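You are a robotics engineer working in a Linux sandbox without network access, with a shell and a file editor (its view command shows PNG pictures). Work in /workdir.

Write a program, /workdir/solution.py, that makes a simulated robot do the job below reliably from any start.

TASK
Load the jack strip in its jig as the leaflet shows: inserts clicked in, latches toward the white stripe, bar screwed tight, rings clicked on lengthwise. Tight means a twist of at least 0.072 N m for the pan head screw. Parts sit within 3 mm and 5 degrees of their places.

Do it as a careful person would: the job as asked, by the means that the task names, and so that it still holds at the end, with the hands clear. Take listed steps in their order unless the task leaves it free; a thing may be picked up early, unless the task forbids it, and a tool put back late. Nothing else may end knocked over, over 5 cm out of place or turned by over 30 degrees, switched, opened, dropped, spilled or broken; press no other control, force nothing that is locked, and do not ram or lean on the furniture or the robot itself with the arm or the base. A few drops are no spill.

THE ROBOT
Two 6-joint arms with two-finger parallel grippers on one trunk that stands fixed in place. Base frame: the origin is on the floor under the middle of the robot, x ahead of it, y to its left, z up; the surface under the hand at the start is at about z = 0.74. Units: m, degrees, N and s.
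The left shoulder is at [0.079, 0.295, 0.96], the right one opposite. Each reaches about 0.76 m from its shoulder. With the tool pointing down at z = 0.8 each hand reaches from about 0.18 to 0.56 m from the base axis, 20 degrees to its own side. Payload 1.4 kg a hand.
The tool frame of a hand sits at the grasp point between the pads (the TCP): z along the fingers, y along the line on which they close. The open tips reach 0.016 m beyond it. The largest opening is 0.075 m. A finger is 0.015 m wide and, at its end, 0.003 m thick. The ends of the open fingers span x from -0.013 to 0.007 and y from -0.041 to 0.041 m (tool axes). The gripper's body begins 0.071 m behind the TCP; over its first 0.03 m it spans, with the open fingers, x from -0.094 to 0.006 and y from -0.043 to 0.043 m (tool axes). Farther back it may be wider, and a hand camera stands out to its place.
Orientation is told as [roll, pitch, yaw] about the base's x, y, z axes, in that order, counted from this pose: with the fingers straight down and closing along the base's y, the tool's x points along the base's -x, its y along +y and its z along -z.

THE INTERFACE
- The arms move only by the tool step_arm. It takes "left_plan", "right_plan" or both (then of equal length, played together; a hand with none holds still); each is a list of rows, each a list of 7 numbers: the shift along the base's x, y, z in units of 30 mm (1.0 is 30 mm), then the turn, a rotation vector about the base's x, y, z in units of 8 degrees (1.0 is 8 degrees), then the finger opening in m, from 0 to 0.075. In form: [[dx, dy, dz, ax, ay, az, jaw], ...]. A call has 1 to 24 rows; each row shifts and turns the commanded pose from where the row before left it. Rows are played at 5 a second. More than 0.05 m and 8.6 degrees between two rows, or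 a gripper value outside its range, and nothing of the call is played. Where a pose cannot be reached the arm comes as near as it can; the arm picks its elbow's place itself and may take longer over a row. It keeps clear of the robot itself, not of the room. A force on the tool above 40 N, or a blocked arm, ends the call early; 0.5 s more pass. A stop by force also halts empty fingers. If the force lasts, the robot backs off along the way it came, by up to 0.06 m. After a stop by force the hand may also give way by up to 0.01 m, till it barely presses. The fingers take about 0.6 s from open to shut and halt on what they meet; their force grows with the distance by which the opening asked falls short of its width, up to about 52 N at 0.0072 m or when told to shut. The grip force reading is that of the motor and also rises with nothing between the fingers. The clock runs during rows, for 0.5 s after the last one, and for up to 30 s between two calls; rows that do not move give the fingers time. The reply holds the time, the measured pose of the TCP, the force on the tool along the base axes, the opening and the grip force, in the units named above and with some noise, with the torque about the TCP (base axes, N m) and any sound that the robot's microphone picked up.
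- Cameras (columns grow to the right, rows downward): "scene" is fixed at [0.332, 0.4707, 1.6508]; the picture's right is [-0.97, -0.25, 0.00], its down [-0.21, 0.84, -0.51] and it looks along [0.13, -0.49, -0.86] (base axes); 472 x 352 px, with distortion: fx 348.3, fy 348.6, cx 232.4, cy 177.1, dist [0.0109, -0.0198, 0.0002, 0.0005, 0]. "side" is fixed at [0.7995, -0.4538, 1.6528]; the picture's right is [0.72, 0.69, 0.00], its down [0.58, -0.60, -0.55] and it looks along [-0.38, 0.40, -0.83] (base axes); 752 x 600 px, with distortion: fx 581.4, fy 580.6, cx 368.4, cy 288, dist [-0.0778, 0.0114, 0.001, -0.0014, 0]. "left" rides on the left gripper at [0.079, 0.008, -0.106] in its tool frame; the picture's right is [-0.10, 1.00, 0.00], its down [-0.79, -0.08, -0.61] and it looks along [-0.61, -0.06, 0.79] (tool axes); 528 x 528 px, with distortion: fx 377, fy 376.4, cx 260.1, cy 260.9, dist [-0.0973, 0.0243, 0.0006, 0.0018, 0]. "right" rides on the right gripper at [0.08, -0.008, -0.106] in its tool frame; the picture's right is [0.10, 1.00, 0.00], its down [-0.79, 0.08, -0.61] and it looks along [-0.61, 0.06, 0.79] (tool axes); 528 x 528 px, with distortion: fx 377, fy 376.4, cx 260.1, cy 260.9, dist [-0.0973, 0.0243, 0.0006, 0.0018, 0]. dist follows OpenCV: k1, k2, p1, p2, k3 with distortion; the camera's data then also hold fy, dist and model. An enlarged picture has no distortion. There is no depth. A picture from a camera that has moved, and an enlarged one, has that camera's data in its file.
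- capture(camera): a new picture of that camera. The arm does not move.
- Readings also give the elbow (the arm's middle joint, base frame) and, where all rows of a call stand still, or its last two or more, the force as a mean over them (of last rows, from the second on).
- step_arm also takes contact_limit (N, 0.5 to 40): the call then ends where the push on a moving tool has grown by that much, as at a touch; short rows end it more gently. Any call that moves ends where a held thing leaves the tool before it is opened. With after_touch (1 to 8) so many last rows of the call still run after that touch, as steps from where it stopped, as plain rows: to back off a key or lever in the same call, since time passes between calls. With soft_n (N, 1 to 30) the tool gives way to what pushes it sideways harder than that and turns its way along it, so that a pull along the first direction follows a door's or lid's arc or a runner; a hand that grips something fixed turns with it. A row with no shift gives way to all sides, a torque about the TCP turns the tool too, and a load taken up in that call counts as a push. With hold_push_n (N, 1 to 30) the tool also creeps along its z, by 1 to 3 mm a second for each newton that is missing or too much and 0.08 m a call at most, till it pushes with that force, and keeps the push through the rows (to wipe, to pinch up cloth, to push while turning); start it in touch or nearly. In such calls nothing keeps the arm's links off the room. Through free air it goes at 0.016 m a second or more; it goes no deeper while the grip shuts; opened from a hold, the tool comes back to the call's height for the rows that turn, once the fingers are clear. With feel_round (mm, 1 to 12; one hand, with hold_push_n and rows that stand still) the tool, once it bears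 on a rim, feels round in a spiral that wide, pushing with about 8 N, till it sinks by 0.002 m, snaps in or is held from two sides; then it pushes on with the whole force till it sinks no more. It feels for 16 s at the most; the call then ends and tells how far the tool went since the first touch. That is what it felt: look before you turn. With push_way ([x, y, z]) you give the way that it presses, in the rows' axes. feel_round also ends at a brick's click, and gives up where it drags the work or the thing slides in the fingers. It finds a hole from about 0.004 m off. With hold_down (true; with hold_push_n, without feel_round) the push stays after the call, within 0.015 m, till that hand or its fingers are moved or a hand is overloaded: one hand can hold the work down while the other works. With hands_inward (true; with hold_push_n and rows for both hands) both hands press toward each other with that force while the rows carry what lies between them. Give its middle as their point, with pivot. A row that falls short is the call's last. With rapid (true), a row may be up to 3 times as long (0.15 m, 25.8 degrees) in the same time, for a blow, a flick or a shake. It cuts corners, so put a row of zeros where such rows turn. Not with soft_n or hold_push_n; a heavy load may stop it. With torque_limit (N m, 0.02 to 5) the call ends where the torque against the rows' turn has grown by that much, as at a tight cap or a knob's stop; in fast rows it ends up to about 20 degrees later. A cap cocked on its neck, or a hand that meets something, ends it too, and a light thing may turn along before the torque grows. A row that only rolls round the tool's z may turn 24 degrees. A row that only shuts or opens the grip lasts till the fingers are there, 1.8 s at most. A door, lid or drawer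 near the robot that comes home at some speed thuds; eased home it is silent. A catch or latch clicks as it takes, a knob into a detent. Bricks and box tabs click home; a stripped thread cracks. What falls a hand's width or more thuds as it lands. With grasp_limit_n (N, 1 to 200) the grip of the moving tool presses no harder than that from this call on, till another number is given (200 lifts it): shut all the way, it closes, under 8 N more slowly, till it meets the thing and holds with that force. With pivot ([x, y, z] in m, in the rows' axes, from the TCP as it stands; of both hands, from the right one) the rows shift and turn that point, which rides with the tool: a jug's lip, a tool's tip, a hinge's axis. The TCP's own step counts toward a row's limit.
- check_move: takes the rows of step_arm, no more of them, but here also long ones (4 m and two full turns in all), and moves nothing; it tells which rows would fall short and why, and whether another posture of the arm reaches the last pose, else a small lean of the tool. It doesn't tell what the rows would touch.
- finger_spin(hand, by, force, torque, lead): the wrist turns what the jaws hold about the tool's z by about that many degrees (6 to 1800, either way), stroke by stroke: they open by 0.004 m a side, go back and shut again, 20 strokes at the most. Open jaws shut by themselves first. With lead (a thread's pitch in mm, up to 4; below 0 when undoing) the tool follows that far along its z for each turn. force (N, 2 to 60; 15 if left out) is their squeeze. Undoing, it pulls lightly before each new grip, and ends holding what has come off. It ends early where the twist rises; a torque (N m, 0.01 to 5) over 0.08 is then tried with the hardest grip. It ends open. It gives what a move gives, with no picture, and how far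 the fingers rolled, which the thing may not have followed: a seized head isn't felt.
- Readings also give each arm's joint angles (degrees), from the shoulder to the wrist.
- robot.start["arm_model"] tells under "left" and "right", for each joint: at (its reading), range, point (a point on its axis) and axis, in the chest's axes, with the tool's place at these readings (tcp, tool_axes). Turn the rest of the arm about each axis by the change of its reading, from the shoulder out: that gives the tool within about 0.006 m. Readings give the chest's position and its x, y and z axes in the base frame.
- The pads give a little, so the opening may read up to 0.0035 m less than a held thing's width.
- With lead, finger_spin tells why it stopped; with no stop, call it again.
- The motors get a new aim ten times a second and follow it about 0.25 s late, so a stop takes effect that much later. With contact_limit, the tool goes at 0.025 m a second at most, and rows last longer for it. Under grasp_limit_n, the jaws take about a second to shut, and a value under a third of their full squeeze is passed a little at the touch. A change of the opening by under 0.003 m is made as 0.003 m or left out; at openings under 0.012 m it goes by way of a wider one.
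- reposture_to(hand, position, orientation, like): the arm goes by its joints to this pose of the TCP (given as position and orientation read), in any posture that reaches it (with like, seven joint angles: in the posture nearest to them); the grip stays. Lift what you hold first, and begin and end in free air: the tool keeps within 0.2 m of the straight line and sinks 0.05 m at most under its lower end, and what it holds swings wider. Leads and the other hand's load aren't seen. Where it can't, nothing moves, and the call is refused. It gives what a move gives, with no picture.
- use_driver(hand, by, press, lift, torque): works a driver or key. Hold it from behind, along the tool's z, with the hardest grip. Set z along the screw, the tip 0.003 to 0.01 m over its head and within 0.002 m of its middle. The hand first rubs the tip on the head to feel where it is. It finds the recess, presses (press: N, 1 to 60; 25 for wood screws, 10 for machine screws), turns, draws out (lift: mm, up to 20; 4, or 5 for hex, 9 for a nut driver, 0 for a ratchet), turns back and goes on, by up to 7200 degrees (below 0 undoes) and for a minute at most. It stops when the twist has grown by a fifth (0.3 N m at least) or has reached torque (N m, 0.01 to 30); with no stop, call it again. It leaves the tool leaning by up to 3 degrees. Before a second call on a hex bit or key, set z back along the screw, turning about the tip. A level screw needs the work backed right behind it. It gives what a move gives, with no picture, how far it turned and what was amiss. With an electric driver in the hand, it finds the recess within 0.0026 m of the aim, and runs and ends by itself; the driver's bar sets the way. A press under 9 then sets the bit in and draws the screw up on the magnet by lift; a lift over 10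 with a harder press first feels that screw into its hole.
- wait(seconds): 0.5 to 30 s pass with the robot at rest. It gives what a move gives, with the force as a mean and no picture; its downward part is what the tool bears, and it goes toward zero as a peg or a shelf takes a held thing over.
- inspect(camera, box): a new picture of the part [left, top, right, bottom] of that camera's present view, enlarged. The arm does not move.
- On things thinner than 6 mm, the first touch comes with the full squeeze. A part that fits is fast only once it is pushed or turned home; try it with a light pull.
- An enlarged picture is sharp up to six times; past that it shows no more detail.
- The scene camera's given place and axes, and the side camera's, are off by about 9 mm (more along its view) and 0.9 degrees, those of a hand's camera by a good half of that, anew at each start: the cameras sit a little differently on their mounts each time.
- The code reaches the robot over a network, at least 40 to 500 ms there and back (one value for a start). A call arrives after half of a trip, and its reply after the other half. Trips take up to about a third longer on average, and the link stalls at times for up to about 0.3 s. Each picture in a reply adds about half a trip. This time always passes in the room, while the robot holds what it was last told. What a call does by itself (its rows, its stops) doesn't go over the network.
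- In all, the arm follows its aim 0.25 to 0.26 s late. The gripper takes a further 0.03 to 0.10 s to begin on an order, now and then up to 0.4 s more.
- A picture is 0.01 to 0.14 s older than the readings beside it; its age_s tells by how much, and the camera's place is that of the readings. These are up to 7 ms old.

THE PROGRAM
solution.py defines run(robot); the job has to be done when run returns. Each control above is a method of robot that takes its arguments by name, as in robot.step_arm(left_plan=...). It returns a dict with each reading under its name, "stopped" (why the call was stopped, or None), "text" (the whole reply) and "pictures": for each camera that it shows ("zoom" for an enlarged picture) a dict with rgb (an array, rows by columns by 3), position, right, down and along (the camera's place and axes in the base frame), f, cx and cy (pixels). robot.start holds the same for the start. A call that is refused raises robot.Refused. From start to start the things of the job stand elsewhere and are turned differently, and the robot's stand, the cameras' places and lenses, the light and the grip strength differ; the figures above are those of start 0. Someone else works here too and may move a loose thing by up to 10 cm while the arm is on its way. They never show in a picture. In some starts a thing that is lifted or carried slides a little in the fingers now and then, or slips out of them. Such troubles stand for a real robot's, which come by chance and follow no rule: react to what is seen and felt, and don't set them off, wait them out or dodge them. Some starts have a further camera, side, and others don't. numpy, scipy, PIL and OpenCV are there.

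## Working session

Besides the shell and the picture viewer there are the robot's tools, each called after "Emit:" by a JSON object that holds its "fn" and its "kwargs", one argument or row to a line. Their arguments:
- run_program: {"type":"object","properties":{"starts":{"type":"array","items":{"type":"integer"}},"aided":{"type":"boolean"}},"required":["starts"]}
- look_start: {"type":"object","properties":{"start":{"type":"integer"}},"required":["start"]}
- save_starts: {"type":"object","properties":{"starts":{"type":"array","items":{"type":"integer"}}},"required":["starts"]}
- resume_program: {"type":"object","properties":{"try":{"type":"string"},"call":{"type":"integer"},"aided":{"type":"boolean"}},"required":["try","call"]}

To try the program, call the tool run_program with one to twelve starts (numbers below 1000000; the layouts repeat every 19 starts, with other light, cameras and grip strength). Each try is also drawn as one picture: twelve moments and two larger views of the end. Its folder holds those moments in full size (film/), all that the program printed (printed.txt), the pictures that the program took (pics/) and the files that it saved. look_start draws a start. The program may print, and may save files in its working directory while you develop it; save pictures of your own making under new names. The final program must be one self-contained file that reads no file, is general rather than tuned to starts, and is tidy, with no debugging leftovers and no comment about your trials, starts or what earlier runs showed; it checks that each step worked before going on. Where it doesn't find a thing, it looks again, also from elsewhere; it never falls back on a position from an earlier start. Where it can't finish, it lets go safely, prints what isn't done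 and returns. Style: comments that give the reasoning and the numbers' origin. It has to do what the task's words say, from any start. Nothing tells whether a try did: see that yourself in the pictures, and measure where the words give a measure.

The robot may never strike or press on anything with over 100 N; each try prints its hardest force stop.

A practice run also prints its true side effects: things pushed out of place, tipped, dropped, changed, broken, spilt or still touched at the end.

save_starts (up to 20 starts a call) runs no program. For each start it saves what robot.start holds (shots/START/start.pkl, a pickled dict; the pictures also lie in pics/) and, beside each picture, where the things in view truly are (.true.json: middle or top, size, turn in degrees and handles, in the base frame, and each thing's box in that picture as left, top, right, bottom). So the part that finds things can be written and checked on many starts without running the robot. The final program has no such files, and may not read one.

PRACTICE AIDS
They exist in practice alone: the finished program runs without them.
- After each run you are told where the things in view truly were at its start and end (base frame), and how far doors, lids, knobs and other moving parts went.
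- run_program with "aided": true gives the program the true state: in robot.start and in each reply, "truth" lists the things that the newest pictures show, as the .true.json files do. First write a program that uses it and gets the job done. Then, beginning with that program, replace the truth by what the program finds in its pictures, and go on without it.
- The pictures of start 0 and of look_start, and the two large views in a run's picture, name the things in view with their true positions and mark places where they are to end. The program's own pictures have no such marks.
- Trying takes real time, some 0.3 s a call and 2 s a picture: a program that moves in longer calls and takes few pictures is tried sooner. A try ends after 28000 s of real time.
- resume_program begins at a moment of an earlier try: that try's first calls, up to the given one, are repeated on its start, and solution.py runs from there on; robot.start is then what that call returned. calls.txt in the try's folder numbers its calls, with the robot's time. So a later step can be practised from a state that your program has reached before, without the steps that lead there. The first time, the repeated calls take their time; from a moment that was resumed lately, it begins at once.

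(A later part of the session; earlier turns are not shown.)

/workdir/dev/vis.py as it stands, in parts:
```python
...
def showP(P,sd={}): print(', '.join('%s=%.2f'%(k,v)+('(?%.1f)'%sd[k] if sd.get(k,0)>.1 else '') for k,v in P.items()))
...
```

```bash
cd /workdir && cat dev/kin.py dev/lib0.py dev/vis.py dev/mstrip.py dev/mins.py dev/mfin.py
```

```text
import numpy as np, pickle
from scipy.spatial.transform import Rotation as Rot
DOWN=np.diag([-1.,1.,-1.])
def rv(v):
    v=np.asarray(v,float);a=np.linalg.norm(v)
    if a<1e-12: return np.eye(3)
    k=v/a;K=np.array([[0,-k[2],k[1]],[k[2],0,-k[0]],[-k[1],k[0],0]])
    return np.eye(3)+np.sin(a)*K+(1-np.cos(a))*K@K
def lg(R): return Rot.from_matrix(R).as_rotvec()
def eul(e): return Rot.from_euler('xyz',e,degrees=True).as_matrix()@DOWN
class Chain:
    def __init__(s,st,h):
        m=st['arm_model'][h];k=[0,1,3,4,5,6]
        C=np.array(st['chest axes']).T;c=np.array(st['chest position'])
        s.at=np.radians(m['at'])[k];s.rng=np.radians(m['range'])[k]
        s.pt=np.array(m['point'])[k]@C.T+c;s.ax=np.array(m['axis'])[k]@C.T;s.ax/=np.linalg.norm(s.ax,axis=1)[:,None]
        s.p=C@m['tcp']+c;s.R=Rot.from_matrix(C@np.array(m['tool_axes']).T).as_matrix()
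    def fk(s,q):
        R=np.eye(3);t=np.zeros(3);A=[];P=[]
        for i in range(6):
            A.append(R@s.ax[i]);P.append(R@s.pt[i]+t)
            Q=rv(s.ax[i]*(q[i]-s.at[i]));t=t+R@(s.pt[i]-Q@s.pt[i]);R=R@Q
        p=R@s.p+t;A=np.array(A);P=np.array(P)
        return p,R@s.R,np.vstack([np.cross(A,p-P).T,A.T])
    def ik(s,p,R,q=None):
        q=np.radians([0,30,80,60,90,0]) if q is None else q.copy()
        for i in range(60):
            a,B,J=s.fk(q);e=np.r_[p-a,0.2*lg(R@B.T)];J=J*np.array([1,1,1,.2,.2,.2])[:,None]
            if np.linalg.norm(e)<1e-4:break
            d=np.linalg.solve(J.T@J+1e-5*np.eye(6),J.T@e);d*=min(1,0.4/np.abs(d).max())
            q=np.clip(q+d,s.rng[:,0],s.rng[:,1]);q[2]=max(q[2],np.radians(16))
        return q,np.linalg.norm(e)
np.set_printoptions(suppress=True,linewidth=200)
class Dev:
    def __init__(s,robot):
        s.r=robot;st=robot.start;s.last=st;s.log=[]
        s.ch={h:Chain(st,h) for h in('left','right')}
        s.cmd={h:[np.array(st[h+'_position']),eul(st[h+'_orientation'])] for h in('left','right')}
        s.jaw={'left':.075,'right':.075}
        s.cam={}
        for h in s.cmd:
            pc=st['pictures'][h];p,R=s.cmd[h]
            s.cam[h]=(R.T@(pc['position']-p),R.T@np.array([pc['right'],pc['down'],pc['along']]).T,pc)
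        s.truth=st.get('truth')
    def pose(s,h): return np.array(s.last[h+'_position']),eul(s.last[h+'_orientation'])
    def go(s,h,p,R=None,jaw=None,v=0.03,still=1,quiet=False,**kw):
        p=np.array(p,float);R=s.cmd[h][1] if R is None else R
        if jaw is not None:s.jaw[h]=jaw
        q,e=s.ch[h].ik(p,R)
        if e>1e-3: print('unreachable',p,np.degrees(q).round());return None
        d=p-s.cmd[h][0];w=np.degrees(lg(R@s.cmd[h][1].T))
        n=int(max(1,np.ceil(np.linalg.norm(d)/v),np.ceil(np.linalg.norm(w)/8)))
        rows=[[*(d/n/0.03),*(w/n/8),s.jaw[h]]]*n+[[0]*6+[s.jaw[h]]]*still
        for i in range(0,len(rows),24):
            r=s.r.step_arm(**{h+'_plan':rows[i:i+24]},**kw)
        s.cmd[h]=[p,R];s.last=r;s.log.append(('go',h,p,R,r))
        if not quiet:s.show(h)
        return r
    def jgo(s,h,p,R,jaw=None,still=1,quiet=False):
        p=np.array(p,float);c=s.ch[h]
        if jaw is not None:s.jaw[h]=jaw
        q1,e=c.ik(p,R)
        if e>1e-3 or np.degrees(q1[2])<24 or (np.abs(q1[:,None]-c.rng)<0.04).any(): print('unreachable',p,np.degrees(q1).round());return None
        q0,e=c.ik(*s.cmd[h])
        n=int(max(2,np.degrees(np.abs(q1-q0)).max()/5))
        while True:
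            P=[s.cmd[h]]+[c.fk(q0+(q1-q0)*t)[:2] for t in (1-np.cos(np.linspace(0,np.pi,n+1)[1:-1]))/2]+[(p,R)]
            rows=np.array([[*((b[0]-a[0])/.03),*(np.degrees(lg(b[1]@a[1].T))/8),s.jaw[h]] for a,b in zip(P,P[1:])])
            if np.linalg.norm(rows[:,:3],axis=1).max()<1.5 and np.linalg.norm(rows[:,3:6],axis=1).max()<1.05:break
            n+=1
        rows=rows.tolist()+[[0]*6+[s.jaw[h]]]*still
        for i in range(0,len(rows),24):
            r=s.r.step_arm(**{h+'_plan':rows[i:i+24]})
        s.cmd[h]=[p,R];s.last=r;s.log.append(('go',h,p,R,r))
        if not quiet:s.show(h)
        return r
    def show(s,h):
        r=s.last;a,B=s.pose(h);p,R=s.cmd[h]
        ex=[l for l in r['text'].split('\n') if not l.startswith(('left_','right_','chest','clock','left joints','right joints'))]
        print(r['clock'],h,(a*1000).round(1),'err',((a-p)*1000).round(1),np.degrees(lg(B@R.T)).round(1),'F',r[h+'_contact_force'],r[h+'_opening'],r[h+'_grasp_force'],r['stopped'],ex)
    def campose(s,h):
        p,R=s.pose(h);return p+R@s.cam[h][0],R@s.cam[h][1]
    def zoom(s,h,X,size,tag=''):
        c,C=s.campose(h);v=C.T@(np.array(X)-c);pc=s.cam[h][2]
        x=v[:2]/v[2];r2=x@x;x=x*(1+pc['dist'][0]*r2+pc['dist'][1]*r2*r2)
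        u=x*pc['f']+[pc['cx'],pc['cy']];w=min(263,size/v[2]*pc['f']/2)
        u=np.clip(u,w,527-w)
        return s.box(h,[int(u[0]-w),int(u[1]-w),int(u[0]+w),int(u[1]+w)],tag)
    def box(s,h,b,tag=''):
        r=s.r.inspect(camera=h,box=b) if b else s.r.capture(camera=h)
        pic=list(r['pictures'].values())[0]
        s.log.append(('pic',h,tag,pic,r.get('truth'),{k:v for k,v in s.last.items() if k not in('pictures','truth')},b));return r
    def view(s,h,X,d,e,up=0.3,zmin=0.80):
        R=eul(e);C=R@s.cam[h][1];ray=np.array([0,-up,1]);ray/=np.linalg.norm(ray)
        p=np.array(X)-d*C@ray-R@s.cam[h][0]
        if p[2]<zmin: print('too low',p);return None
        return s.jgo(h,p,R,quiet=True)
    def save(s): pickle.dump(s.log,open('log.pkl','wb'))
import os;os.environ["OMP_NUM_THREADS"]="1";os.environ["OPENBLAS_NUM_THREADS"]="1"
import pickle,sys,time
for f in('00_head','10_geometry','20_shapes','40_vision'): exec(compile(open(f'/workdir/src/{f}.py').read(),f,'exec'))
np.set_printoptions(suppress=True,linewidth=200,precision=2)
def camT(p): return pose(Rotation.from_matrix(np.array([p['right'],p['down'],p['along']]).T).as_matrix(),p['position'])
def pics(run,tag=None):
    L=pickle.load(open(f'/workdir/runs/{run}/log.pkl','rb'))
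    return [dict(h=l[1],tag=l[2],data=l[3],truth=l[4],r=l[5],box=l[6],cam=camT(l[3])) for l in L if l[0]=='pic' and (tag is None or l[2] in tag.split())]
def overlay(pic,things,k=2,others=(),spacing=2.5,rot=True):
    im=cv2.resize(pic.rgb[:,:,::-1],None,fx=k,fy=k,interpolation=cv2.INTER_CUBIC)
    for i,(s,T) in enumerate(things):
        o=Outline(pic,s,T,[t for j,t in enumerate(things) if j!=i]+list(others),spacing=spacing)
        for p,b in zip(o.pixels,o.border):
            q=np.round((p+.5)*k-.5).astype(int); im[q[1],q[0]]=(255,0,255) if b else (255,255,0)
            if k>=1.5: im[q[1],q[0]+1]=(255,0,255) if b else (255,255,0)
    return np.ascontiguousarray(im[::-1,::-1]) if rot else im
def grid(ims,cols=2,out='/workdir/pics/m.png'):
    ims=list(ims)
    while len(ims)%cols: ims.append(np.zeros_like(ims[0]))
    cv2.imwrite(out,np.vstack([np.hstack(ims[i:i+cols]) for i in range(0,len(ims),cols)]))
def edge_derivs(model,P,keys):
    S=model(P);D=[]
    for k in keys:
        Q=dict(P);Q[k]+=0.003;S2=model(Q);d=[]
        for a,b in zip(S.pieces,S2.pieces):
            if not len(a.edges):continue
            e=np.array(a.edges)
            if isinstance(a,Lettering): d.append(np.zeros_like(e)+[0,0,b.height-a.height]);continue
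            df=b.points[None,None]-e[:,:,None];i=np.linalg.norm(df,axis=-1).argmin(-1)
            d.append(np.take_along_axis(df,i[...,None,None],2)[:,:,0])
        D.append(np.clip(np.vstack(d)/0.003,-.02,.02))
    return S,np.stack(D,-1)
def bundle(model,P,keys,views,reach=6,sig=3.,P0=None,minscore=0.2):
    """views: dicts with pic,T,guess,loose,others. One relinearisation."""
    n=len(keys);obs=[];cache={}
    for v in views:
        kk=v.get('key')
        if kk not in cache: cache[kk]=edge_derivs(model if kk is None else (lambda P:model(P,kk)),P,keys)
        S,D=cache[kk]
        oth=v.get('others',());oth=oth(v) if callable(oth) else oth
        o=Outline(v['pic'],S,v['T'],oth)
        if len(o.points)<20:continue
        off,ev=o.profiles(v['pic'],reach);seen=carry(v['T'],o.points)
        sl=np.c_[o.across,-(o.across*seen[:,:2]).sum(1)/seen[:,2]]*(v['pic'].f/seen[:,2:])@v['T'][:3,:3]
        E=S.edges[o.edge];t=np.linalg.norm(o.points-E[:,0],axis=1)/np.linalg.norm(E[:,1]-E[:,0],axis=1)
        dp=D[o.edge,0]*(1-t)[:,None,None]+D[o.edge,1]*t[:,None,None]
        obs.append(dict(v=v,off=off,ev=ev,A=np.c_[sl,np.cross(o.points,sl)],B=np.einsum('nc,nck->nk',sl,dp),x=np.zeros(6),o=o,home=gap(inverse(v['T'])@v['guess'],np.eye(4))))
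    G={}
    for i,b in enumerate(obs):G.setdefault(b['v'].get('group',i),[]).append(b)
    obs=[dict(g[0],vs=[b['v'] for b in g],border=np.concatenate([b['o'].border for b in g]),**{k:np.concatenate([b[k] for b in g]) for k in('ev','A','B')}) for g in G.values()]
    y=np.zeros(n);y0=np.array([(P0 or P)[k]-P[k] for k in keys])
    for w in np.geomspace(reach/2,0.7,14):
        H=np.eye(n)/sig**2;g=(y0-y)/sig**2
        for b in obs:
            now=b['A']@b['x']+b['B']@y;pull=b['ev']**2*np.exp(-.5*((b['off']-now[:,None])/w)**2);tot=pull.sum(1)+1e-9
            miss=pull@b['off']/tot-now;tr=tot/(tot+.3)/(3*w)**2;pr=np.diag(1/b['v']['loose']**2)
            AA=(b['A'].T*tr)@b['A']+pr;AB=(b['A'].T*tr)@b['B'];Ag=(b['A'].T*tr)@miss+pr@(b['home']-b['x']);Ai=np.linalg.inv(AA)
            H+=(b['B'].T*tr)@b['B']-AB.T@Ai@AB;g+=(b['B'].T*tr)@miss-AB.T@Ai@Ag;b['s']=(Ai,AB,Ag)
            b['v']['score']=(b['ev']*np.exp(-.5*((b['off']-now[:,None])/1.2)**2)).max(1)[b['border']].mean()
        dy=np.linalg.solve(H,g);y+=dy
        for b in obs: Ai,AB,Ag=b['s'];b['x']+=Ai@(Ag-AB@dy)
    for b in obs:
        for v in b['vs']:v['T']=v['T']@stepped(np.eye(4),b['x'])
    P=dict(P)
    for k,d in zip(keys,y):P[k]+=d
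    return P,dict(zip(keys,np.sqrt(np.diag(np.linalg.inv(H)))))
def showP(P,sd={}): print(', '.join('%s=%.2f'%(k,v)+('(?%.1f)'%sd[k] if sd.get(k,0)>.1 else '') for k,v in P.items()))
def toolT(r,h): return pose(Rotation.from_euler('xyz',r[h+'_orientation'],degrees=True).as_matrix()@FINGERS_DOWN,r[h+'_position'])
U=np.array([1e3,1e3,1e3,57.3,57.3,57.3])

def undist(p):
    K=np.array([[p['f'],0,p['cx']],[0,p.get('fy',p['f']),p['cy']],[0,0,1]]);K2=K.copy();K2[1,1]=p['f']
    return dict(p,rgb=cv2.undistort(p['rgb'],K,np.array(p['dist']),None,K2)) if 'dist' in p else p
def start(s): return pickle.load(open(f'/workdir/shots/{s}/start.pkl','rb'))
from vis import *
P0=dict(pitch=19.0,hw=22.,th=8.,pl=100.,px0=-8.3,px1=8.3,py=7.5,cut=3.5,lead=0.7,s0=16.,s1=21.,sl=99.,post=112.,pa=10.,pb=7.,hz=30.,floor=36.,top=40.,ha=11.,hb0=7.5,hb1=10.5,wa=8.3,wb=7.8,ch=1.8,fl=-5.,L=127.,
 jw=38.,jl=145.,jz=-28.,ba0=22.5,ba1=34.,bb0=103.,bb1=127.5,bb2=141.,bz=2.,hr=2.1,sz=0.1,jb=2.,hc=2.8)
LET=[]
def strip(P):
    g=type('G',(),P);ps=[]
    def add(pts,paint,**k): ps.append(Piece(pts,paint,**k))
    l=g.lead
    add([(x,y,z) for y in(-g.pl,g.pl) for x,z in((-g.hw,0),(-g.hw,-g.th),(g.px0,-g.th),(g.px0,-l),(g.px0-l,0))],'black')
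    add([(x,y,z) for y in(-g.pl,g.pl) for x,z in((g.hw,0),(g.hw,-g.th),(g.px1,-g.th),(g.px1,-l),(g.px1+l,0))],'black')
    ys=[(i-4.5)*g.pitch for i in range(10)]
    for i in range(11):
        a=[(-g.pl,0),(-g.pl,-g.th)] if i==0 else [(ys[i-1]+g.py+l,0),(ys[i-1]+g.py,-l),(ys[i-1]+g.py,-g.th)]
        b=[(g.pl,0),(g.pl,-g.th)] if i==10 else [(ys[i]-g.py-l,0),(ys[i]-g.py,-l),(ys[i]-g.py,-g.th)]
        add([(x,y,z) for x in(-12,12) for y,z in a+b],'black')
    for y in ys:
        for s in(-1,1):
            pts=[]
            for z,e in((-g.th,0),(-l,0),(0,l*1.414)):
                pts+=[(g.px0-1.5,y+s*(g.py+1.5),z),(g.px0+g.cut+1.5-e,y+s*(g.py+1.5),z),(g.px0-1.5,y+s*(g.py-g.cut-1.5+e),z)]
            add(pts,'black')
    add(block((g.s0,g.s1),(-g.sl,g.sl),(-1,g.sz)),'white')
    add(block((-g.jw,g.jw),(-g.jl,g.jl),(g.jz,-g.th),g.jb),'wood')
    for s in(-1,1):
        c=g.post
        add(block((-g.hw,g.hw),(s*g.pl,s*g.L),(-g.th,g.fl)),'black')
        add(block((-g.pa,g.pa),(s*(c-g.pb),s*(c+g.pb)),(-g.th,g.hz+1),1.0),'black')
        add(block((-g.ha,g.ha),(s*(c-g.hb0),s*(c+g.hb1)),(g.hz,g.floor)),'black')
        for t in(-1,1):
            add([(t*x,s*y,z) for y in(c-g.hb0,c+g.wb) for x,z in((g.ha,g.floor),(g.ha,g.top),(g.wa+g.ch,g.top),(g.wa,g.top-g.ch),(g.wa,g.floor))],'black')
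        add([(x,s*(c+y),z) for x in(-g.ha,g.ha) for y,z in((g.hb1,g.floor),(g.hb1,g.top),(g.wb+g.ch,g.top),(g.wb,g.top-g.ch),(g.wb,g.floor))],'black')
        add(lathe([(g.hr,g.floor-1),(g.hr,g.floor+.02)],12,(0,s*c)),'hole',edges=False)
        add(block((-g.ba1,g.ba1),(s*g.bb1,s*g.bb2),(-g.th-2,g.bz),1.2),'wood')
        for t in(-1,1): add(block((t*g.ba0,t*g.ba1),(s*g.bb0,s*g.bb1),(-g.th-2,g.bz),1.2),'wood')
    return Shape(ps+LET)
W=shift(.505,0,.768)
if __name__=='__main__':
    S=strip(P0);ims=[]
    A=pics('004_start1','strip')
    for a in [A[i] for i in(5,7,10,27)]:
        pic=Picture(a['data']);g=inverse(a['cam'])@W;t=time.time()
        g2,sc=slide(pic,S,g,50)
        f=Fit(pic,S,g2,spread(10,4),reaches=(12,8,4));print(sc,f.score,time.time()-t,gap(a['cam']@f.frame,W)*[1e3,1e3,1e3,57,57,57])
        ims.append(overlay(pic,[(S,f.frame)],1.8))
    grid(ims)
from vis import *
I0=dict(bx0=10.,bx1=10.,by=8.,nz=8.,nx=8.,ny=7.25,cut=3.1,bev=0.8,lw=4.5,lz0=8.2,lz1=18.,lo0=.2,lo1=1.1)
J0=dict(I0,bt=28.8,tt=30.,tp=4.1,tx=1.4,ty0=3.,ty1=7.6,tb=.45,dz=29.2)
F0=dict(I0,bt=31.,tt=32.,tx=4.,ty0=.6,ty1=6.4,tb=.4)
C0=dict(I0,bt=20.,tt=34.,nr=6.3,nt=22.5,br=4.6,bb=1.2,wr=2.9,ph=0.,ph2=0.,nb=.7)
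def ins(P,paint):
    g=type('G',(),P);ps=[]
    def add(pts,paint,**k): ps.append(Piece(pts,paint,**k))
    add(block((-g.bx0,g.bx1),(-g.by,g.by),(g.nz,g.bt),g.bev),paint)
    add(prism([(g.nx,g.ny),(g.nx,-g.ny),(-g.nx+g.cut,g.ny),(-g.nx+g.cut,-g.ny),(-g.nx,g.ny-g.cut),(-g.nx,-g.ny+g.cut)],(0,g.nz+1)),paint)
    add([(g.bx1+x,y,z) for y in(-g.lw,g.lw) for x,z in((-1,g.lz0),(g.lo0,g.lz0),(g.lo1,g.lz1),(-1,g.lz1))],paint)
    for s in(-1,1):
        if 'tp' in P:
            for k in range(-2,3): add(block((k*g.tp-g.tx,k*g.tp+g.tx),(s*g.ty0,s*g.ty1),(g.bt-1,g.tt),g.tb),'white')
            add(block((-2*g.tp,2*g.tp),(s*(g.ty0+.2),s*(g.ty1-.2)),(g.bt-1,g.dz)),'black')
        elif 'tx' in P: add(block((-g.tx,g.tx),(s*g.ty0,s*g.ty1),(g.bt-1,g.tt),g.tb),'white')
    if 'nr' in P:
        add(lathe([(g.nr,g.bt-1),(g.nr,g.nt-g.nb),(g.nr-g.nb,g.nt)],6,phase=g.ph),'brass')
        add(lathe([(g.br,g.bt),(g.br,g.tt-.2-g.bb),(g.br-g.bb,g.tt-.2)],10,phase=g.ph2),'brass')
        add(lathe([(g.wr,g.bt),(g.wr,g.tt)],10,phase=g.ph2),'white')
    return Shape(ps)
if __name__=='__main__':
  ims=[]
  A=pics('003_start0')
  for P,paint,sets in((J0,'red',[('red','left',(.443,.278),86)]),(J0,'blue',[('blue','left',(.405,.258),-94),('blue','right',(.368,-.307),1)]),(F0,'green',[('green','right',(.481,-.373),-111)]),(dict(C0,ph=.5,ph2=.5),'white',[('white','left',(.541,.343),-69)])):
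    model=lambda P:ins(P,paint);S=model(P);views=[];Pi=P
    for tag,h,xy,yaw in sets:
        for a in A:
            if a['tag']!=tag or a['h']!=h:continue
            pic=Picture(a['data']);g=inverse(a['cam'])@shift(*xy,.74)@spin(Z,yaw+90)
            g2,sc=slide(pic,S,g,200);g2,sc=slide(pic,S,g2,24)
            f=Fit(pic,S,g2,spread(6,3),reaches=(24,16,8,4))
            views.append(dict(pic=pic,T=f.frame,guess=f.frame,loose=spread(30,10),score=f.score))
    for reach in(8,6,4,4,3):
        P,sd=bundle(model,P,[k for k in P if k not in('by','ph','ph2')],views,reach,sig=1,P0=Pi)
    print(paint,np.array([v['score'] for v in views]));showP(P,sd)
    S=model(P);ims+=[overlay(v['pic'],[(S,v['T'])],1,spacing=3) for v in views[-4:][::2]]
  grid(ims,4)
from vis import *
G0=dict(zt=16.,x1=6.5,x0=-5.,t0=2.8,zk=-4.,t1=7.,sl=1.,g=3.,zb=-50.,t2=24.,r=1.,x2=6.5,rb=1.,t3=5.,t4=10.,y0=0.,e=.7)
def fing(P,op):
    g=type('G',(),P);ps=[]
    def sec(z,t,tb,r=0):
        k=(g.zt-z)/50;yi=g.y0+g.g*k;xf=g.x1+(g.x2-g.x1)*k-r;xb=g.x0-g.sl*(g.zt-z)
        return [(xf,yi,z),(xf,yi+t-g.e,z),(xf-g.e,yi+t,z),(xb,yi,z),(xb,yi+tb,z)]
    for s in(-1,1):
        for pts in(sec(g.zt,g.t0-.5,g.t0-.5,g.r)+sec(g.zt-g.r,g.t0,g.t0)+sec(g.zk,g.t1,g.t3),sec(g.zk,g.t1,g.t3)+sec(g.zb,g.t2,g.t4)):
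            ps.append(Piece([(x,s*(y+op*500),z) for x,y,z in pts],'black'))
    return Shape(ps)
if __name__=='__main__':
    views=[];P=G0
    for run in('004_start1','004_start2','004_start3'):
        for a in pics(run,'fing'):
            h=a['h'];op=a['r'][h+'_opening'];pic=Picture(a['data']);g=inverse(a['cam'])@toolT(a['r'],h);S=fing(P,op)
            g2,_=slide(pic,S,g,40);f=Fit(pic,S,g,spread(4,.5),reaches=(24,12,6),start=g2)
            views.append(dict(pic=pic,T=f.frame,guess=g,loose=spread(4,.4),key=op,h=h,run=run,score=0))
    use=[v for v in views if v['key']>.01]
    for reach in(16,12,8,6,4,4):
        P,sd=bundle(fing,P,[k for k in P if k not in('zt','x1','zb','rb','t3','t4','e')],use,reach,P0=G0);showP(P,sd)
    for v in views:
        f=Fit(v['pic'],fing(P,v['key']),v['guess'],v['loose'],start=v['T']);v['T']=f.frame
        if v['key']>.04 or v['key']<.01:print(v['run'][-1],v['h'][0],v['key'],gap(v['guess'],v['guess']@inverse(v['T'])@v['guess']).round(9)[:0],gap(inverse(v['T']),inverse(v['guess']))*U,round(f.score,2))
    grid([overlay(v['pic'],[(fing(P,v['key']),v['T'])],1.2) for v in [views[i] for i in(0,1,7)]],3)
```

```bash
cd /workdir && cat dev/mrest.py dev/mfin2.py dev/ba2.py dev/e2.py tr.py mont.py; ls runs/004_start1 runs/004_start1/film shots/0 shots/0/pics
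```

```text
from vis import *
from mins import ins
R0=dict(L=15.,w=6.,b=3.,H=28.,t=3.,a=3.,gap=1.,bev=1.,bw=18.,bl=18.,bl2=68.,bh=10.)
def ring(P):
    g=type('G',(),P);ps=[Piece(block((-g.L,g.L),(-g.w,g.w),(0,g.b),g.bev),'orange'),Piece(block((-g.bw,g.bw),(-g.bl2,g.bl),(-g.bh,0),.3),'wood')]
    for s in(-1,1):
        ps+=[Piece(block((s*g.L,s*(g.L-g.t)),(-g.w,g.w),(g.b,g.H-g.a),g.bev),'orange'),Piece(block((s*g.L,s*g.gap),(-g.w,g.w),(g.H-g.a,g.H),g.bev),'orange')]
    return Shape(ps)
S0=dict(R=4.5,H=4.2,c=1.2,cz=1.2,r=2.45,bz=-4.,bw=14.,bl=22.,bl2=72.,bh=16.,hr=3.3,rr=2.7)
def screw(P):
    g=type('G',(),P)
    return Shape([Piece(lathe([(g.R,0),(g.R,g.H-g.cz),(g.R-g.c,g.H)],16,(0,y)),'steel') for y in(0,50)]+[Piece(lathe([(g.r,-10),(g.r,1)],12,(0,y)),'steel') for y in(0,50)]+[Piece(block((-g.bw,g.bw),(-g.bl,g.bl2),(g.bz-g.bh,g.bz),.3),'wood')])
B0=dict(L=119.5,w=8.,t=3.,H=11.,l=101.,hy=112.,hr=2.8,hc=.7,ry=48.,rr=3.2,rc=1.,bev=.6)
def bar(P):
    g=type('G',(),P);ps=[];q=2**.5
    for s in(-1,1):
        ps+=pierced((-g.w,g.w),(s*g.l,s*g.L),(0,s*g.hy),[(g.hr,0),(g.hr,g.t-g.hc),(g.hr+g.hc,g.t)],'steel',12)
        ps+=pierced((-g.w,g.w),(0,s*g.l),(0,s*g.ry),[(q*g.rr,0),(q*g.rr,g.H-g.rc),(q*(g.rr+g.rc),g.H)],'steel',4,.5)
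    return Shape(ps)
if __name__=='__main__':
  ims=[]
  for model,P,fix,sets in((ring,R0,'L',[('005_start5','ring rblock',shift(.6,-.245,.75))]),(screw,S0,'hr rr',[('005_start5','screw sblock',shift(.6,.31,.76))]),(bar,B0,'hy bev',[('005_start5','bar',shift(.525,.188,.74)@spin(Z,-14+90)),('003_start0','bar',shift(.46,.203,.74)@spin(Z,91))])):
    S=model(P);views=[];Pi=P
    for run,tag,T in sets:
        for a in pics(run,tag):
            pic=Picture(a['data']);g=inverse(a['cam'])@T
            g2,sc=slide(pic,S,g,pic.f*.1);g2,sc=slide(pic,S,g2,24)
            f=Fit(pic,S,g2,spread(6,3),reaches=(24,16,8,4))
            views.append(dict(pic=pic,T=f.frame,guess=g2,loose=spread(10,3),score=f.score))
    for reach in(16,12,8,6,4,4,3):
        P,sd=bundle(model,P,[k for k in P if k not in fix.split()],views,reach,sig=2,P0=Pi)
    print(np.array([v['score'] for v in views]));showP(P,sd)
    S=model(P);ims+=[overlay(v['pic'],[(S,v['T'])],.9,spacing=3) for v in (views[2:6] if model!=bar else views[0:8:2])]
  grid(ims,4)
from mfin import *
P=dict(G0,x0=-4.8,t0=3.8,zk=-8.,t1=7.07,sl=1.05,g=3.6,t2=23.2,r=.5,x2=4.1,y0=-.55)
views=[]
for run in('004_start1','004_start2','004_start3'):
    for a in pics(run,'fing'):
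        h=a['h'];op=a['r'][h+'_opening'];pic=Picture(a['data']);g=inverse(a['cam'])@toolT(a['r'],h);S=fing(P,op)
        if op>.07 and a['box'][0]==0:
            g2,_=slide(pic,S,g,40);f=Fit(pic,S,g,spread(6,.5),reaches=(24,12,6),start=g2)
        if op>.01:views.append(dict(pic=pic,T=f.frame,guess=g,loose=spread(5,.3),key=op,group=(h,run),score=0))
for reach in(8,6,4,4):
    P,sd=bundle(fing,P,[k for k in P if k not in('zt','x1','zb','rb','t3','t4','e','r')],views,reach,P0=G0)
showP(P,sd)
for v in views[::8]:print(v['group'],gap(inverse(v['T']),inverse(v['guess']))*U,v['score'])
E=[]
for s in range(19):
    st=start(s)
    for h in('left','right'):
        p=undist(st['pictures'][h]);pic=Picture(p);g=inverse(camT(p))@toolT(st,h);S=fing(P,.075)
        g2,_=slide(pic,S,g,50);f=Fit(pic,S,g,spread(6,.5),reaches=(24,12,6,4),start=g2)
        E.append(gap(inverse(f.frame),inverse(g))*U)
        if s<4 or f.score<.45:print(s,h,E[-1],round(f.score,2))
print(np.mean(E,0),np.std(E,0))
from tex import *
P,t,TT=pickle.load(open('ba1.pkl','rb'))
k=19.4/19
P={a:b*k for a,b in P.items()};P.update(lead=0.8,th=8.,sz=0.1,top=39.5,floor=35.2,hz=29,jz=-28.,ch=2.2,wa=8.3,wb=8,fl=-2.,bz=-0.5,lh=0.05,hr=2.1)
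def setlet(gray,th,k=1):
    m=(gray>th).astype(np.uint8);m[int(14/STEP):]=0;m[:int(4/STEP)]=0;m[:,:int(10/STEP)]=0;m[:,-int(10/STEP):]=0
    global L0;L0=Lettering(m,(-25*k,-105*k),STEP*k)
import copy
def model(P):
    L=copy.copy(L0);L.height=max(P['lh'],0.01)*MM+(P['lh']-PP['lh'])*MM*(P['lh']<.01);L.edges=[e*[1,1,0]+[0,0,L.height] for e in L0.edges];LET[:]=[L];return strip(P)
PP=P
setlet(t,(np.median(t)+np.percentile(t,99))/2,k)
views=[];i=0
for run in('004_start1','004_start2','004_start3'):
  for a in pics(run,'strip'):
    T,sc=TT[i];i+=1;T=T.copy();T[:3,3]*=k;T=T@shift(z=.0005)
    if sc>.55 and i%2: views.append(dict(a=a,run=run,pic=Picture(a['data']),T=T,guess=T,loose=spread(30,10),score=sc))
S=model(P);close=[]
for a in pics('003_start0','post port'):
    pic=Picture(a['data']);g=inverse(a['cam'])@W
    g2,sc=slide(pic,S,g,150);g2,sc=slide(pic,S,g2,24)
    f=Fit(pic,S,g2,spread(6,3),reaches=(24,16,8,4));print(f.score)
    close.append(dict(a=a,pic=pic,T=f.frame,guess=f.frame,loose=spread(30,10),score=f.score))
keys=[k for k in P if k not in('pitch','hr','hc')]
for it,reach in enumerate((8,4,4,4,3,3)):
    PP=P;P,sd=bundle(model,P,keys,views+close,reach);showP(P,sd);PP=P
    P['lh']=max(P['lh'],.01);P['sz']=max(P['sz'],.01);P['ch']=min(P['ch'],3)
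    acc=[]
    for v in views:
        r,ok=rect(v['pic'],v['T'],x1=-10,z=P['lh']);r=r[:,:,2].astype(np.float32);r[~ok]=np.nan;acc.append((r/np.nanpercentile(r,99)).astype(np.float16))
    t=np.nan_to_num(np.nanmean(np.array(acc),0,dtype=np.float32));setlet(t,(np.median(t)+np.percentile(t,99))/2)
    print(np.percentile([v['score'] for v in views],[0,10,50,90]),np.array([v['score'] for v in close]))
S=model(P)
pickle.dump((P,t,[v['T'] for v in close]),open('ba2.pkl','wb'))
cv2.imwrite('../pics/m2.png',cv2.resize((t[::-1,::-1]*255).clip(0,255).astype(np.uint8),None,fx=.45,fy=.45))
ims=[]
for v in [close[i] for i in(1,3)]:
    v['pic'].rgb=(255*(v['pic'].rgb/255)**.6).astype(np.uint8);ims.append(overlay(v['pic'],[(S,v['T'])],1.7,spacing=5))
grid(ims)
def run(robot):
    D=Dev(robot);rng=np.random.default_rng(1)
    try:
        for h,sg in(('left',1),('right',-1)):
            D.jgo(h,[0.27,0.42*sg,0.95],eul([0,0,0]))
        for h,sg in(('left',1),('right',-1)):
            D.jgo(h,[0.30,0.50*sg,0.86],eul([0,10,0]))
            for j in(0.075,0.05,0.03,0.016,0.0):
                D.go(h,D.cmd[h][0],jaw=j,still=4)
                D.box(h,[0,0,527,527],'fing');D.box(h,[110,140,410,440],'fing')
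            D.go(h,[0.35,0.3*sg,0.93],eul([0,-20,0]),jaw=0.075)
            if h=='left':
                D.jgo(h,[0.50,0.0,1.03],eul([0,-55,-15]));D.box(h,[120,0,380,260],'leaf')
                D.jgo(h,[0.42,0.1,0.95],eul([0,-20,0]))
            n=0
            yaws=np.r_[np.linspace(-100,90,12),np.linspace(80,-95,10)]
            for yaw in yaws:
                for k in range(200):
                    X=[.505,sg*rng.uniform(-.03,.1),.77];e=[rng.uniform(-15,15),rng.uniform(-30,10),yaw*sg];d=rng.uniform(.2,.3)
                    R=eul(e);C=R@D.cam[h][1];ray=np.array([0,-.2,1]);ray/=np.linalg.norm(ray)
                    p=np.array(X)-d*C@ray-R@D.cam[h][0]
                    q,er=D.ch[h].ik(p,R)
                    if p[2]>0.865 and er<1e-3 and q[2]>0.5 and not (np.abs(q[:,None]-D.ch[h].rng)<0.06).any():break
                else: continue
                D.jgo(h,p,R,quiet=True);D.zoom(h,X,0.2,'strip')
            D.jgo(h,[.505,.03*sg,.87],eul([0,-20,-90*sg]))
            D.go(h,[.505,.03*sg,.82])
            for ax in range(3):
                for st in(.5,.5,.5,.5,-.5,-.5,-.5,-.5,-1,-1,2):
                    p=D.cmd[h][0].copy();p[ax]+=st/1000
                    D.go(h,p,still=0,quiet=(h=='right'))
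                    if h=='left' and ax<2: D.box(h,[110,20,410,320],'small')
            D.go(h,[.505,.03*sg,.88])
            D.jgo(h,[0.27,0.42*sg,0.95],eul([0,0,0]))
    finally: D.save()
import json,glob,sys
def truth(s):
    out={}
    for f in glob.glob(f'/workdir/shots/{s}/pics/*.true.json'):
        for t in json.load(open(f))['things']:
            t=dict(t); t.pop('box',None)
            out[(t['name'],tuple(t.get('centre',t.get('top',[]))))]=t
    return [out[k] for k in sorted(out)]
if __name__=='__main__':
    for s in range(19):
        print('==',s)
        for t in truth(s): print('  ',t['name'],t['centre'],t['size'],t['yaw'],t['tilt'],t['foot_top_z'],t.get('handles',''))
import sys,cv2,numpy as np,glob,os
# usage: mont.py [-r] [-c cols] [-s size] files...
a=sys.argv[1:];rot=False;cols=2;size=800;out='pics/m.png'
fs=[]
while a:
    x=a.pop(0)
    if x=='-r':rot=True
    elif x=='-c':cols=int(a.pop(0))
    elif x=='-s':size=int(a.pop(0))
    elif x=='-o':out=a.pop(0)
    else: fs.append(x)
ims=[]
for f in fs:
    im=cv2.imread(f)
    if rot: im=cv2.rotate(im,cv2.ROTATE_180)
    k=size/max(im.shape[:2]);im=cv2.resize(im,None,fx=k,fy=k,interpolation=cv2.INTER_CUBIC if k>1 else cv2.INTER_AREA)
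    c=np.zeros((size,size,3),np.uint8);c[:im.shape[0],:im.shape[1]]=im[:size,:size]
    cv2.putText(c,os.path.basename(f)[:-4],(3,14),0,0.5,(0,255,255),1)
    ims.append(c)
while len(ims)%cols: ims.append(np.zeros_like(ims[0]))
cv2.imwrite(out,np.vstack([np.hstack(ims[i:i+cols]) for i in range(0,len(ims),cols)]))
runs/004_start1:
calls.txt
film
film.png
log.pkl
pics
printed.txt
solution.py

runs/004_start1/film:
00_0s.png
01_17s.png
02_37s.png
03_56s.png
04_74s.png
05_90s.png
06_101s.png
07_118s.png
08_141s.png
09_167s.png
10_197s.png
11_221s.png

shots/0:
pics
start.pkl

shots/0/pics:
000_left.json
000_left.png
000_left.true.json
000_right.json
000_right.png
000_right.true.json
000_scene.json
000_scene.png
000_scene.true.json
000_side.json
000_side.png
000_side.true.json
```

View /workdir/start0/pics/000_side.png

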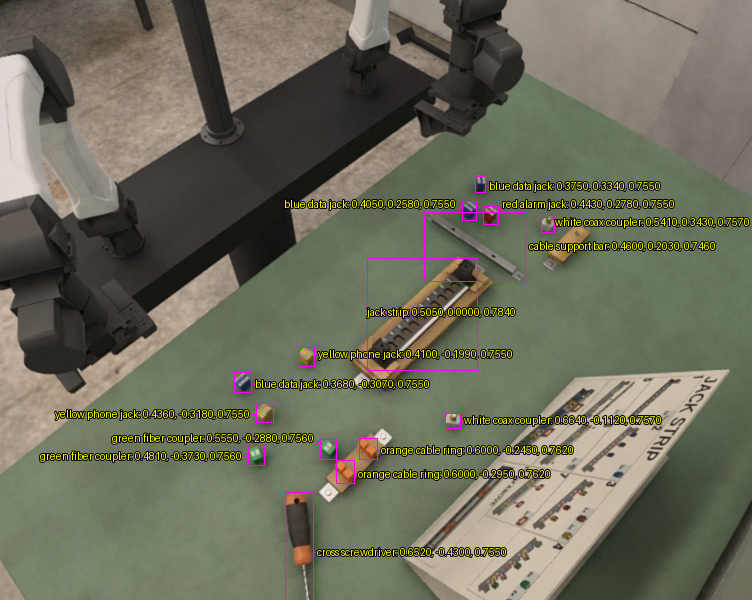

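View /workdir/start0/pics/000_scene.png

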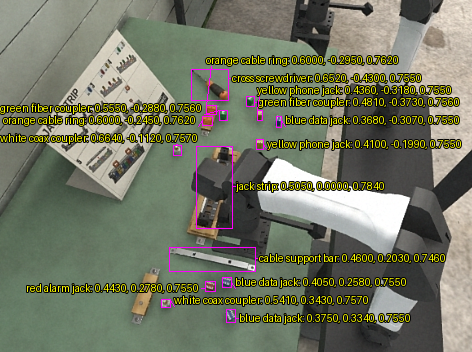

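```bash
cd /workdir/dev && cat > /tmp/a.py <<'E'
import sys;sys.path.insert(0,'/workdir/dev')
from vis import *
P,t,_=pickle.load(open('/workdir/dev/ba2.pkl','rb'))
print(t.shape);showP(P)
im=(t[::-1,::-1]*255).clip(0,255).astype(np.uint8)
im=np.vstack([im[:,:2100],im[:,2100:4200]])
cv2.imwrite('/workdir/pics/m.png',cv2.resize(im,None,fx=.7,fy=.7))
m=(t>(np.median(t)+np.percentile(t,99))/2).astype(np.uint8);m[280:]=0;m[:80]=0;m[:,:200]=0;m[:,-200:]=0
n,l,s,c=cv2.connectedComponentsWithStats(m)
for a in sorted(s[1:].tolist(),key=lambda a:-a[0]):
    if a[4]>100: print('y',np.round((np.array([a[0]+a[2],a[0]])*.05-105)*1.005,2),'x',np.round((np.array([a[1],a[1]+a[3]])*.05-25)*1.005+.11,2))
E
python3 /tmp/a.py; fc-list | head
```

```text
(300, 4200)
pitch=19.40, hw=21.98, th=7.08, pl=101.29, px0=-8.24, px1=8.01, py=7.37, cut=3.12, lead=0.00, s0=14.75, s1=20.48, sl=99.64, post=111.44, pa=11.69, pb=7.86, hz=30.14, floor=36.03, top=39.97, ha=11.92, hb0=7.97, hb1=11.33, wa=8.31, wb=7.83, ch=1.46, fl=-1.12, L=126.77, jw=42.43, jl=149.28, jz=-28.05, ba0=22.40, ba1=34.83, bb0=101.50, bb1=126.78, bb2=144.22, bz=0.07, hr=2.10, sz=0.90, jb=2.51, hc=2.86, lh=1.13
y [90.05 85.53] x [-20.04 -13.36]
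y [70.9  66.13] x [-20.04 -13.31]
y [51.26 46.58] x [-20.19 -13.31]
y [32.06 26.78] x [-20.09 -13.31]
y [12.31  7.54] x [-20.09 -13.31]
y [ -7.29 -11.96] x [-20.24 -13.31]
y [-26.73 -31.41] x [-20.09 -13.31]
y [-46.23 -51.  ] x [-20.24 -13.26]
y [-65.73 -70.45] x [-20.24 -13.31]
y [-82.96 -87.38] x [-20.09 -13.46]
y [-87.89 -92.41] x [-20.19 -13.31]bash: fc-list: command not found
```

View /workdir/pics/m.png

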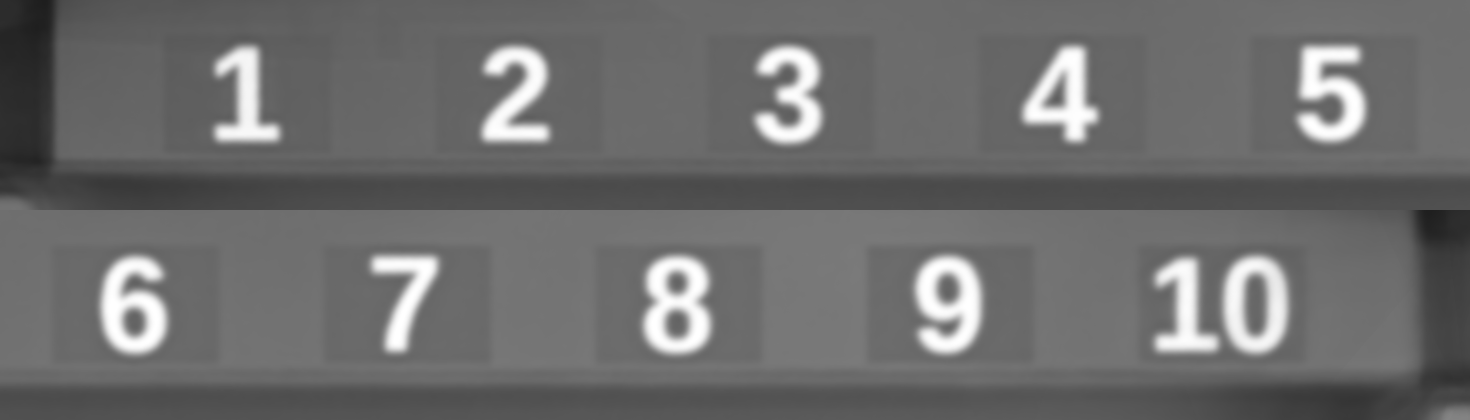

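```bash
cd /workdir/dev && cat > digits.py <<'E'
from vis import *
from scipy.optimize import least_squares
P,t,_=pickle.load(open('/workdir/dev/ba2.pkl','rb'))
G={'1':[[(-1.5,1.7),(.2,2.8),(.2,-2.8)],[(-1.7,-2.8),(1.8,-2.8)]],
'2':[[(-1.6,1.8),(-1,2.7),(.8,2.8),(1.6,1.8),(1.2,.6),(-1.2,-1.5),(-1.7,-2.8),(1.8,-2.8)]],
'3':[[(-1.6,2),(-.8,2.8),(.8,2.8),(1.5,1.7),(0,.1),(1.7,-1.2),(1.2,-2.6),(-.6,-2.9),(-1.7,-1.9)]],
'4':[[(1.1,-2.8),(1.1,2.8),(.6,2.8),(-2.1,-1.4),(2,-1.4)]],
'5':[[(1.5,2.8),(-1.3,2.8),(-1.5,.2),(.4,.6),(1.7,-.5),(1.5,-2.2),(0,-2.9),(-1.7,-2)]],
'6':[[(1.5,2.2),(.2,2.9),(-1.2,2.2),(-1.7,0),(-1.3,-2.2),(0,-2.9),(1.5,-2.3),(1.6,-.3),(.3,.5),(-1.5,-.3)]],
'7':[[(-1.8,2.8),(1.7,2.8),(0,-.2),(-.5,-2.8)]],
'8':[[(0,.1),(-1.5,1.3),(-1.1,2.7),(1.1,2.7),(1.5,1.3),(0,.1),(-1.7,-1.1),(-1.2,-2.7),(1.2,-2.7),(1.7,-1.1),(0,.1)]],
'9':[[(-1.5,-2.2),(-.2,-2.9),(1.2,-2.2),(1.7,0),(1.3,2.2),(0,2.9),(-1.5,2.3),(-1.6,.3),(-.3,-.5),(1.5,.3)]],
'0':[[(0,2.9),(-1.3,2.1),(-1.7,0),(-1.3,-2.1),(0,-2.9),(1.3,-2.1),(1.7,0),(1.3,2.1),(0,2.9)]]}
u,v=np.meshgrid(np.arange(-3,3.01,.1),np.arange(-4,4.01,.1))
ims=[]
for d,g in G.items():
    yc=(5.5-int(d))*19.5 if d!='0' else -87.75-2.45
    y=yc-u;x=-16.75+v
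    tt=cv2.remap(t,((y/1.005+105)/.05).astype('f4'),(((x-.11)/1.005+25)/.05).astype('f4'),1)
    tt=((tt-np.median(t)+.03)/(np.percentile(t,99)-np.median(t))).clip(0,1)
    w=np.ones_like(u) if d!='0' else (u>-2.4)*1.
    ns=np.cumsum([len(s) for s in g])[:-1];x0=np.vstack(g).ravel()
    def rend(x):
        D=9
        for s in np.split(x.reshape(-1,2),ns):
            for a,b in zip(s,s[1:]):
                k=(((u-a[0])*(b-a)[0]+(v-a[1])*(b-a)[1])/((b-a)@(b-a)+1e-9)).clip(0,1)
                D=np.minimum(D,np.hypot(u-a[0]-k*(b-a)[0],v-a[1]-k*(b-a)[1]))
        return 1/(1+np.exp((D-.6)/.15))
    r=least_squares(lambda x:np.r_[((rend(x)-tt)*w).ravel(),(x-x0)*1],x0)
    print('"%s": "%s",'%(d,' | '.join(' '.join('%d,%d'%tuple(p) for p in s) for s in np.split((r.x*10).round().reshape(-1,2),ns))))
    ims.append(np.vstack([tt[::-1],rend(r.x)[::-1]]))
cv2.imwrite('../pics/m.png',cv2.resize(np.hstack(ims)*255,None,fx=1.5,fy=1.5))
E
python3 digits.py
```

```text
"1": "-17,20 1,29 0,-27 | -17,-27 17,-27",
"2": "-18,20 -9,28 6,28 14,19 11,6 -15,-17 -21,-27 16,-28",
"3": "-18,20 -6,29 11,26 15,10 -3,0 16,-10 13,-26 -7,-30 -19,-19",
"4": "9,-29 10,29 3,28 -24,-14 20,-15",
"5": "13,28 -16,28 -18,2 3,7 16,-2 13,-23 -5,-29 -20,-19",
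"6": "13,23 2,29 -13,24 -20,0 -13,-25 1,-30 14,-23 15,-2 2,5 -16,-2",
"7": "-20,29 17,28 -2,-5 -9,-29",
"8": "-6,-1 -19,17 -9,29 10,28 16,15 6,5 -19,-7 -15,-27 8,-30 18,-15 5,4",
"9": "-17,-22 -5,-30 11,-24 18,1 11,25 -4,29 -18,21 -16,-3 7,-6 12,10",
"0": "-2,29 -14,23 -17,-2 -13,-24 1,-30 13,-22 16,0 13,22 3,29",[ WARN:0@37.792] global loadsave.cpp:1063 imwrite_ Unsupported depth image for selected encoder is fallbacked to CV_8U.
```

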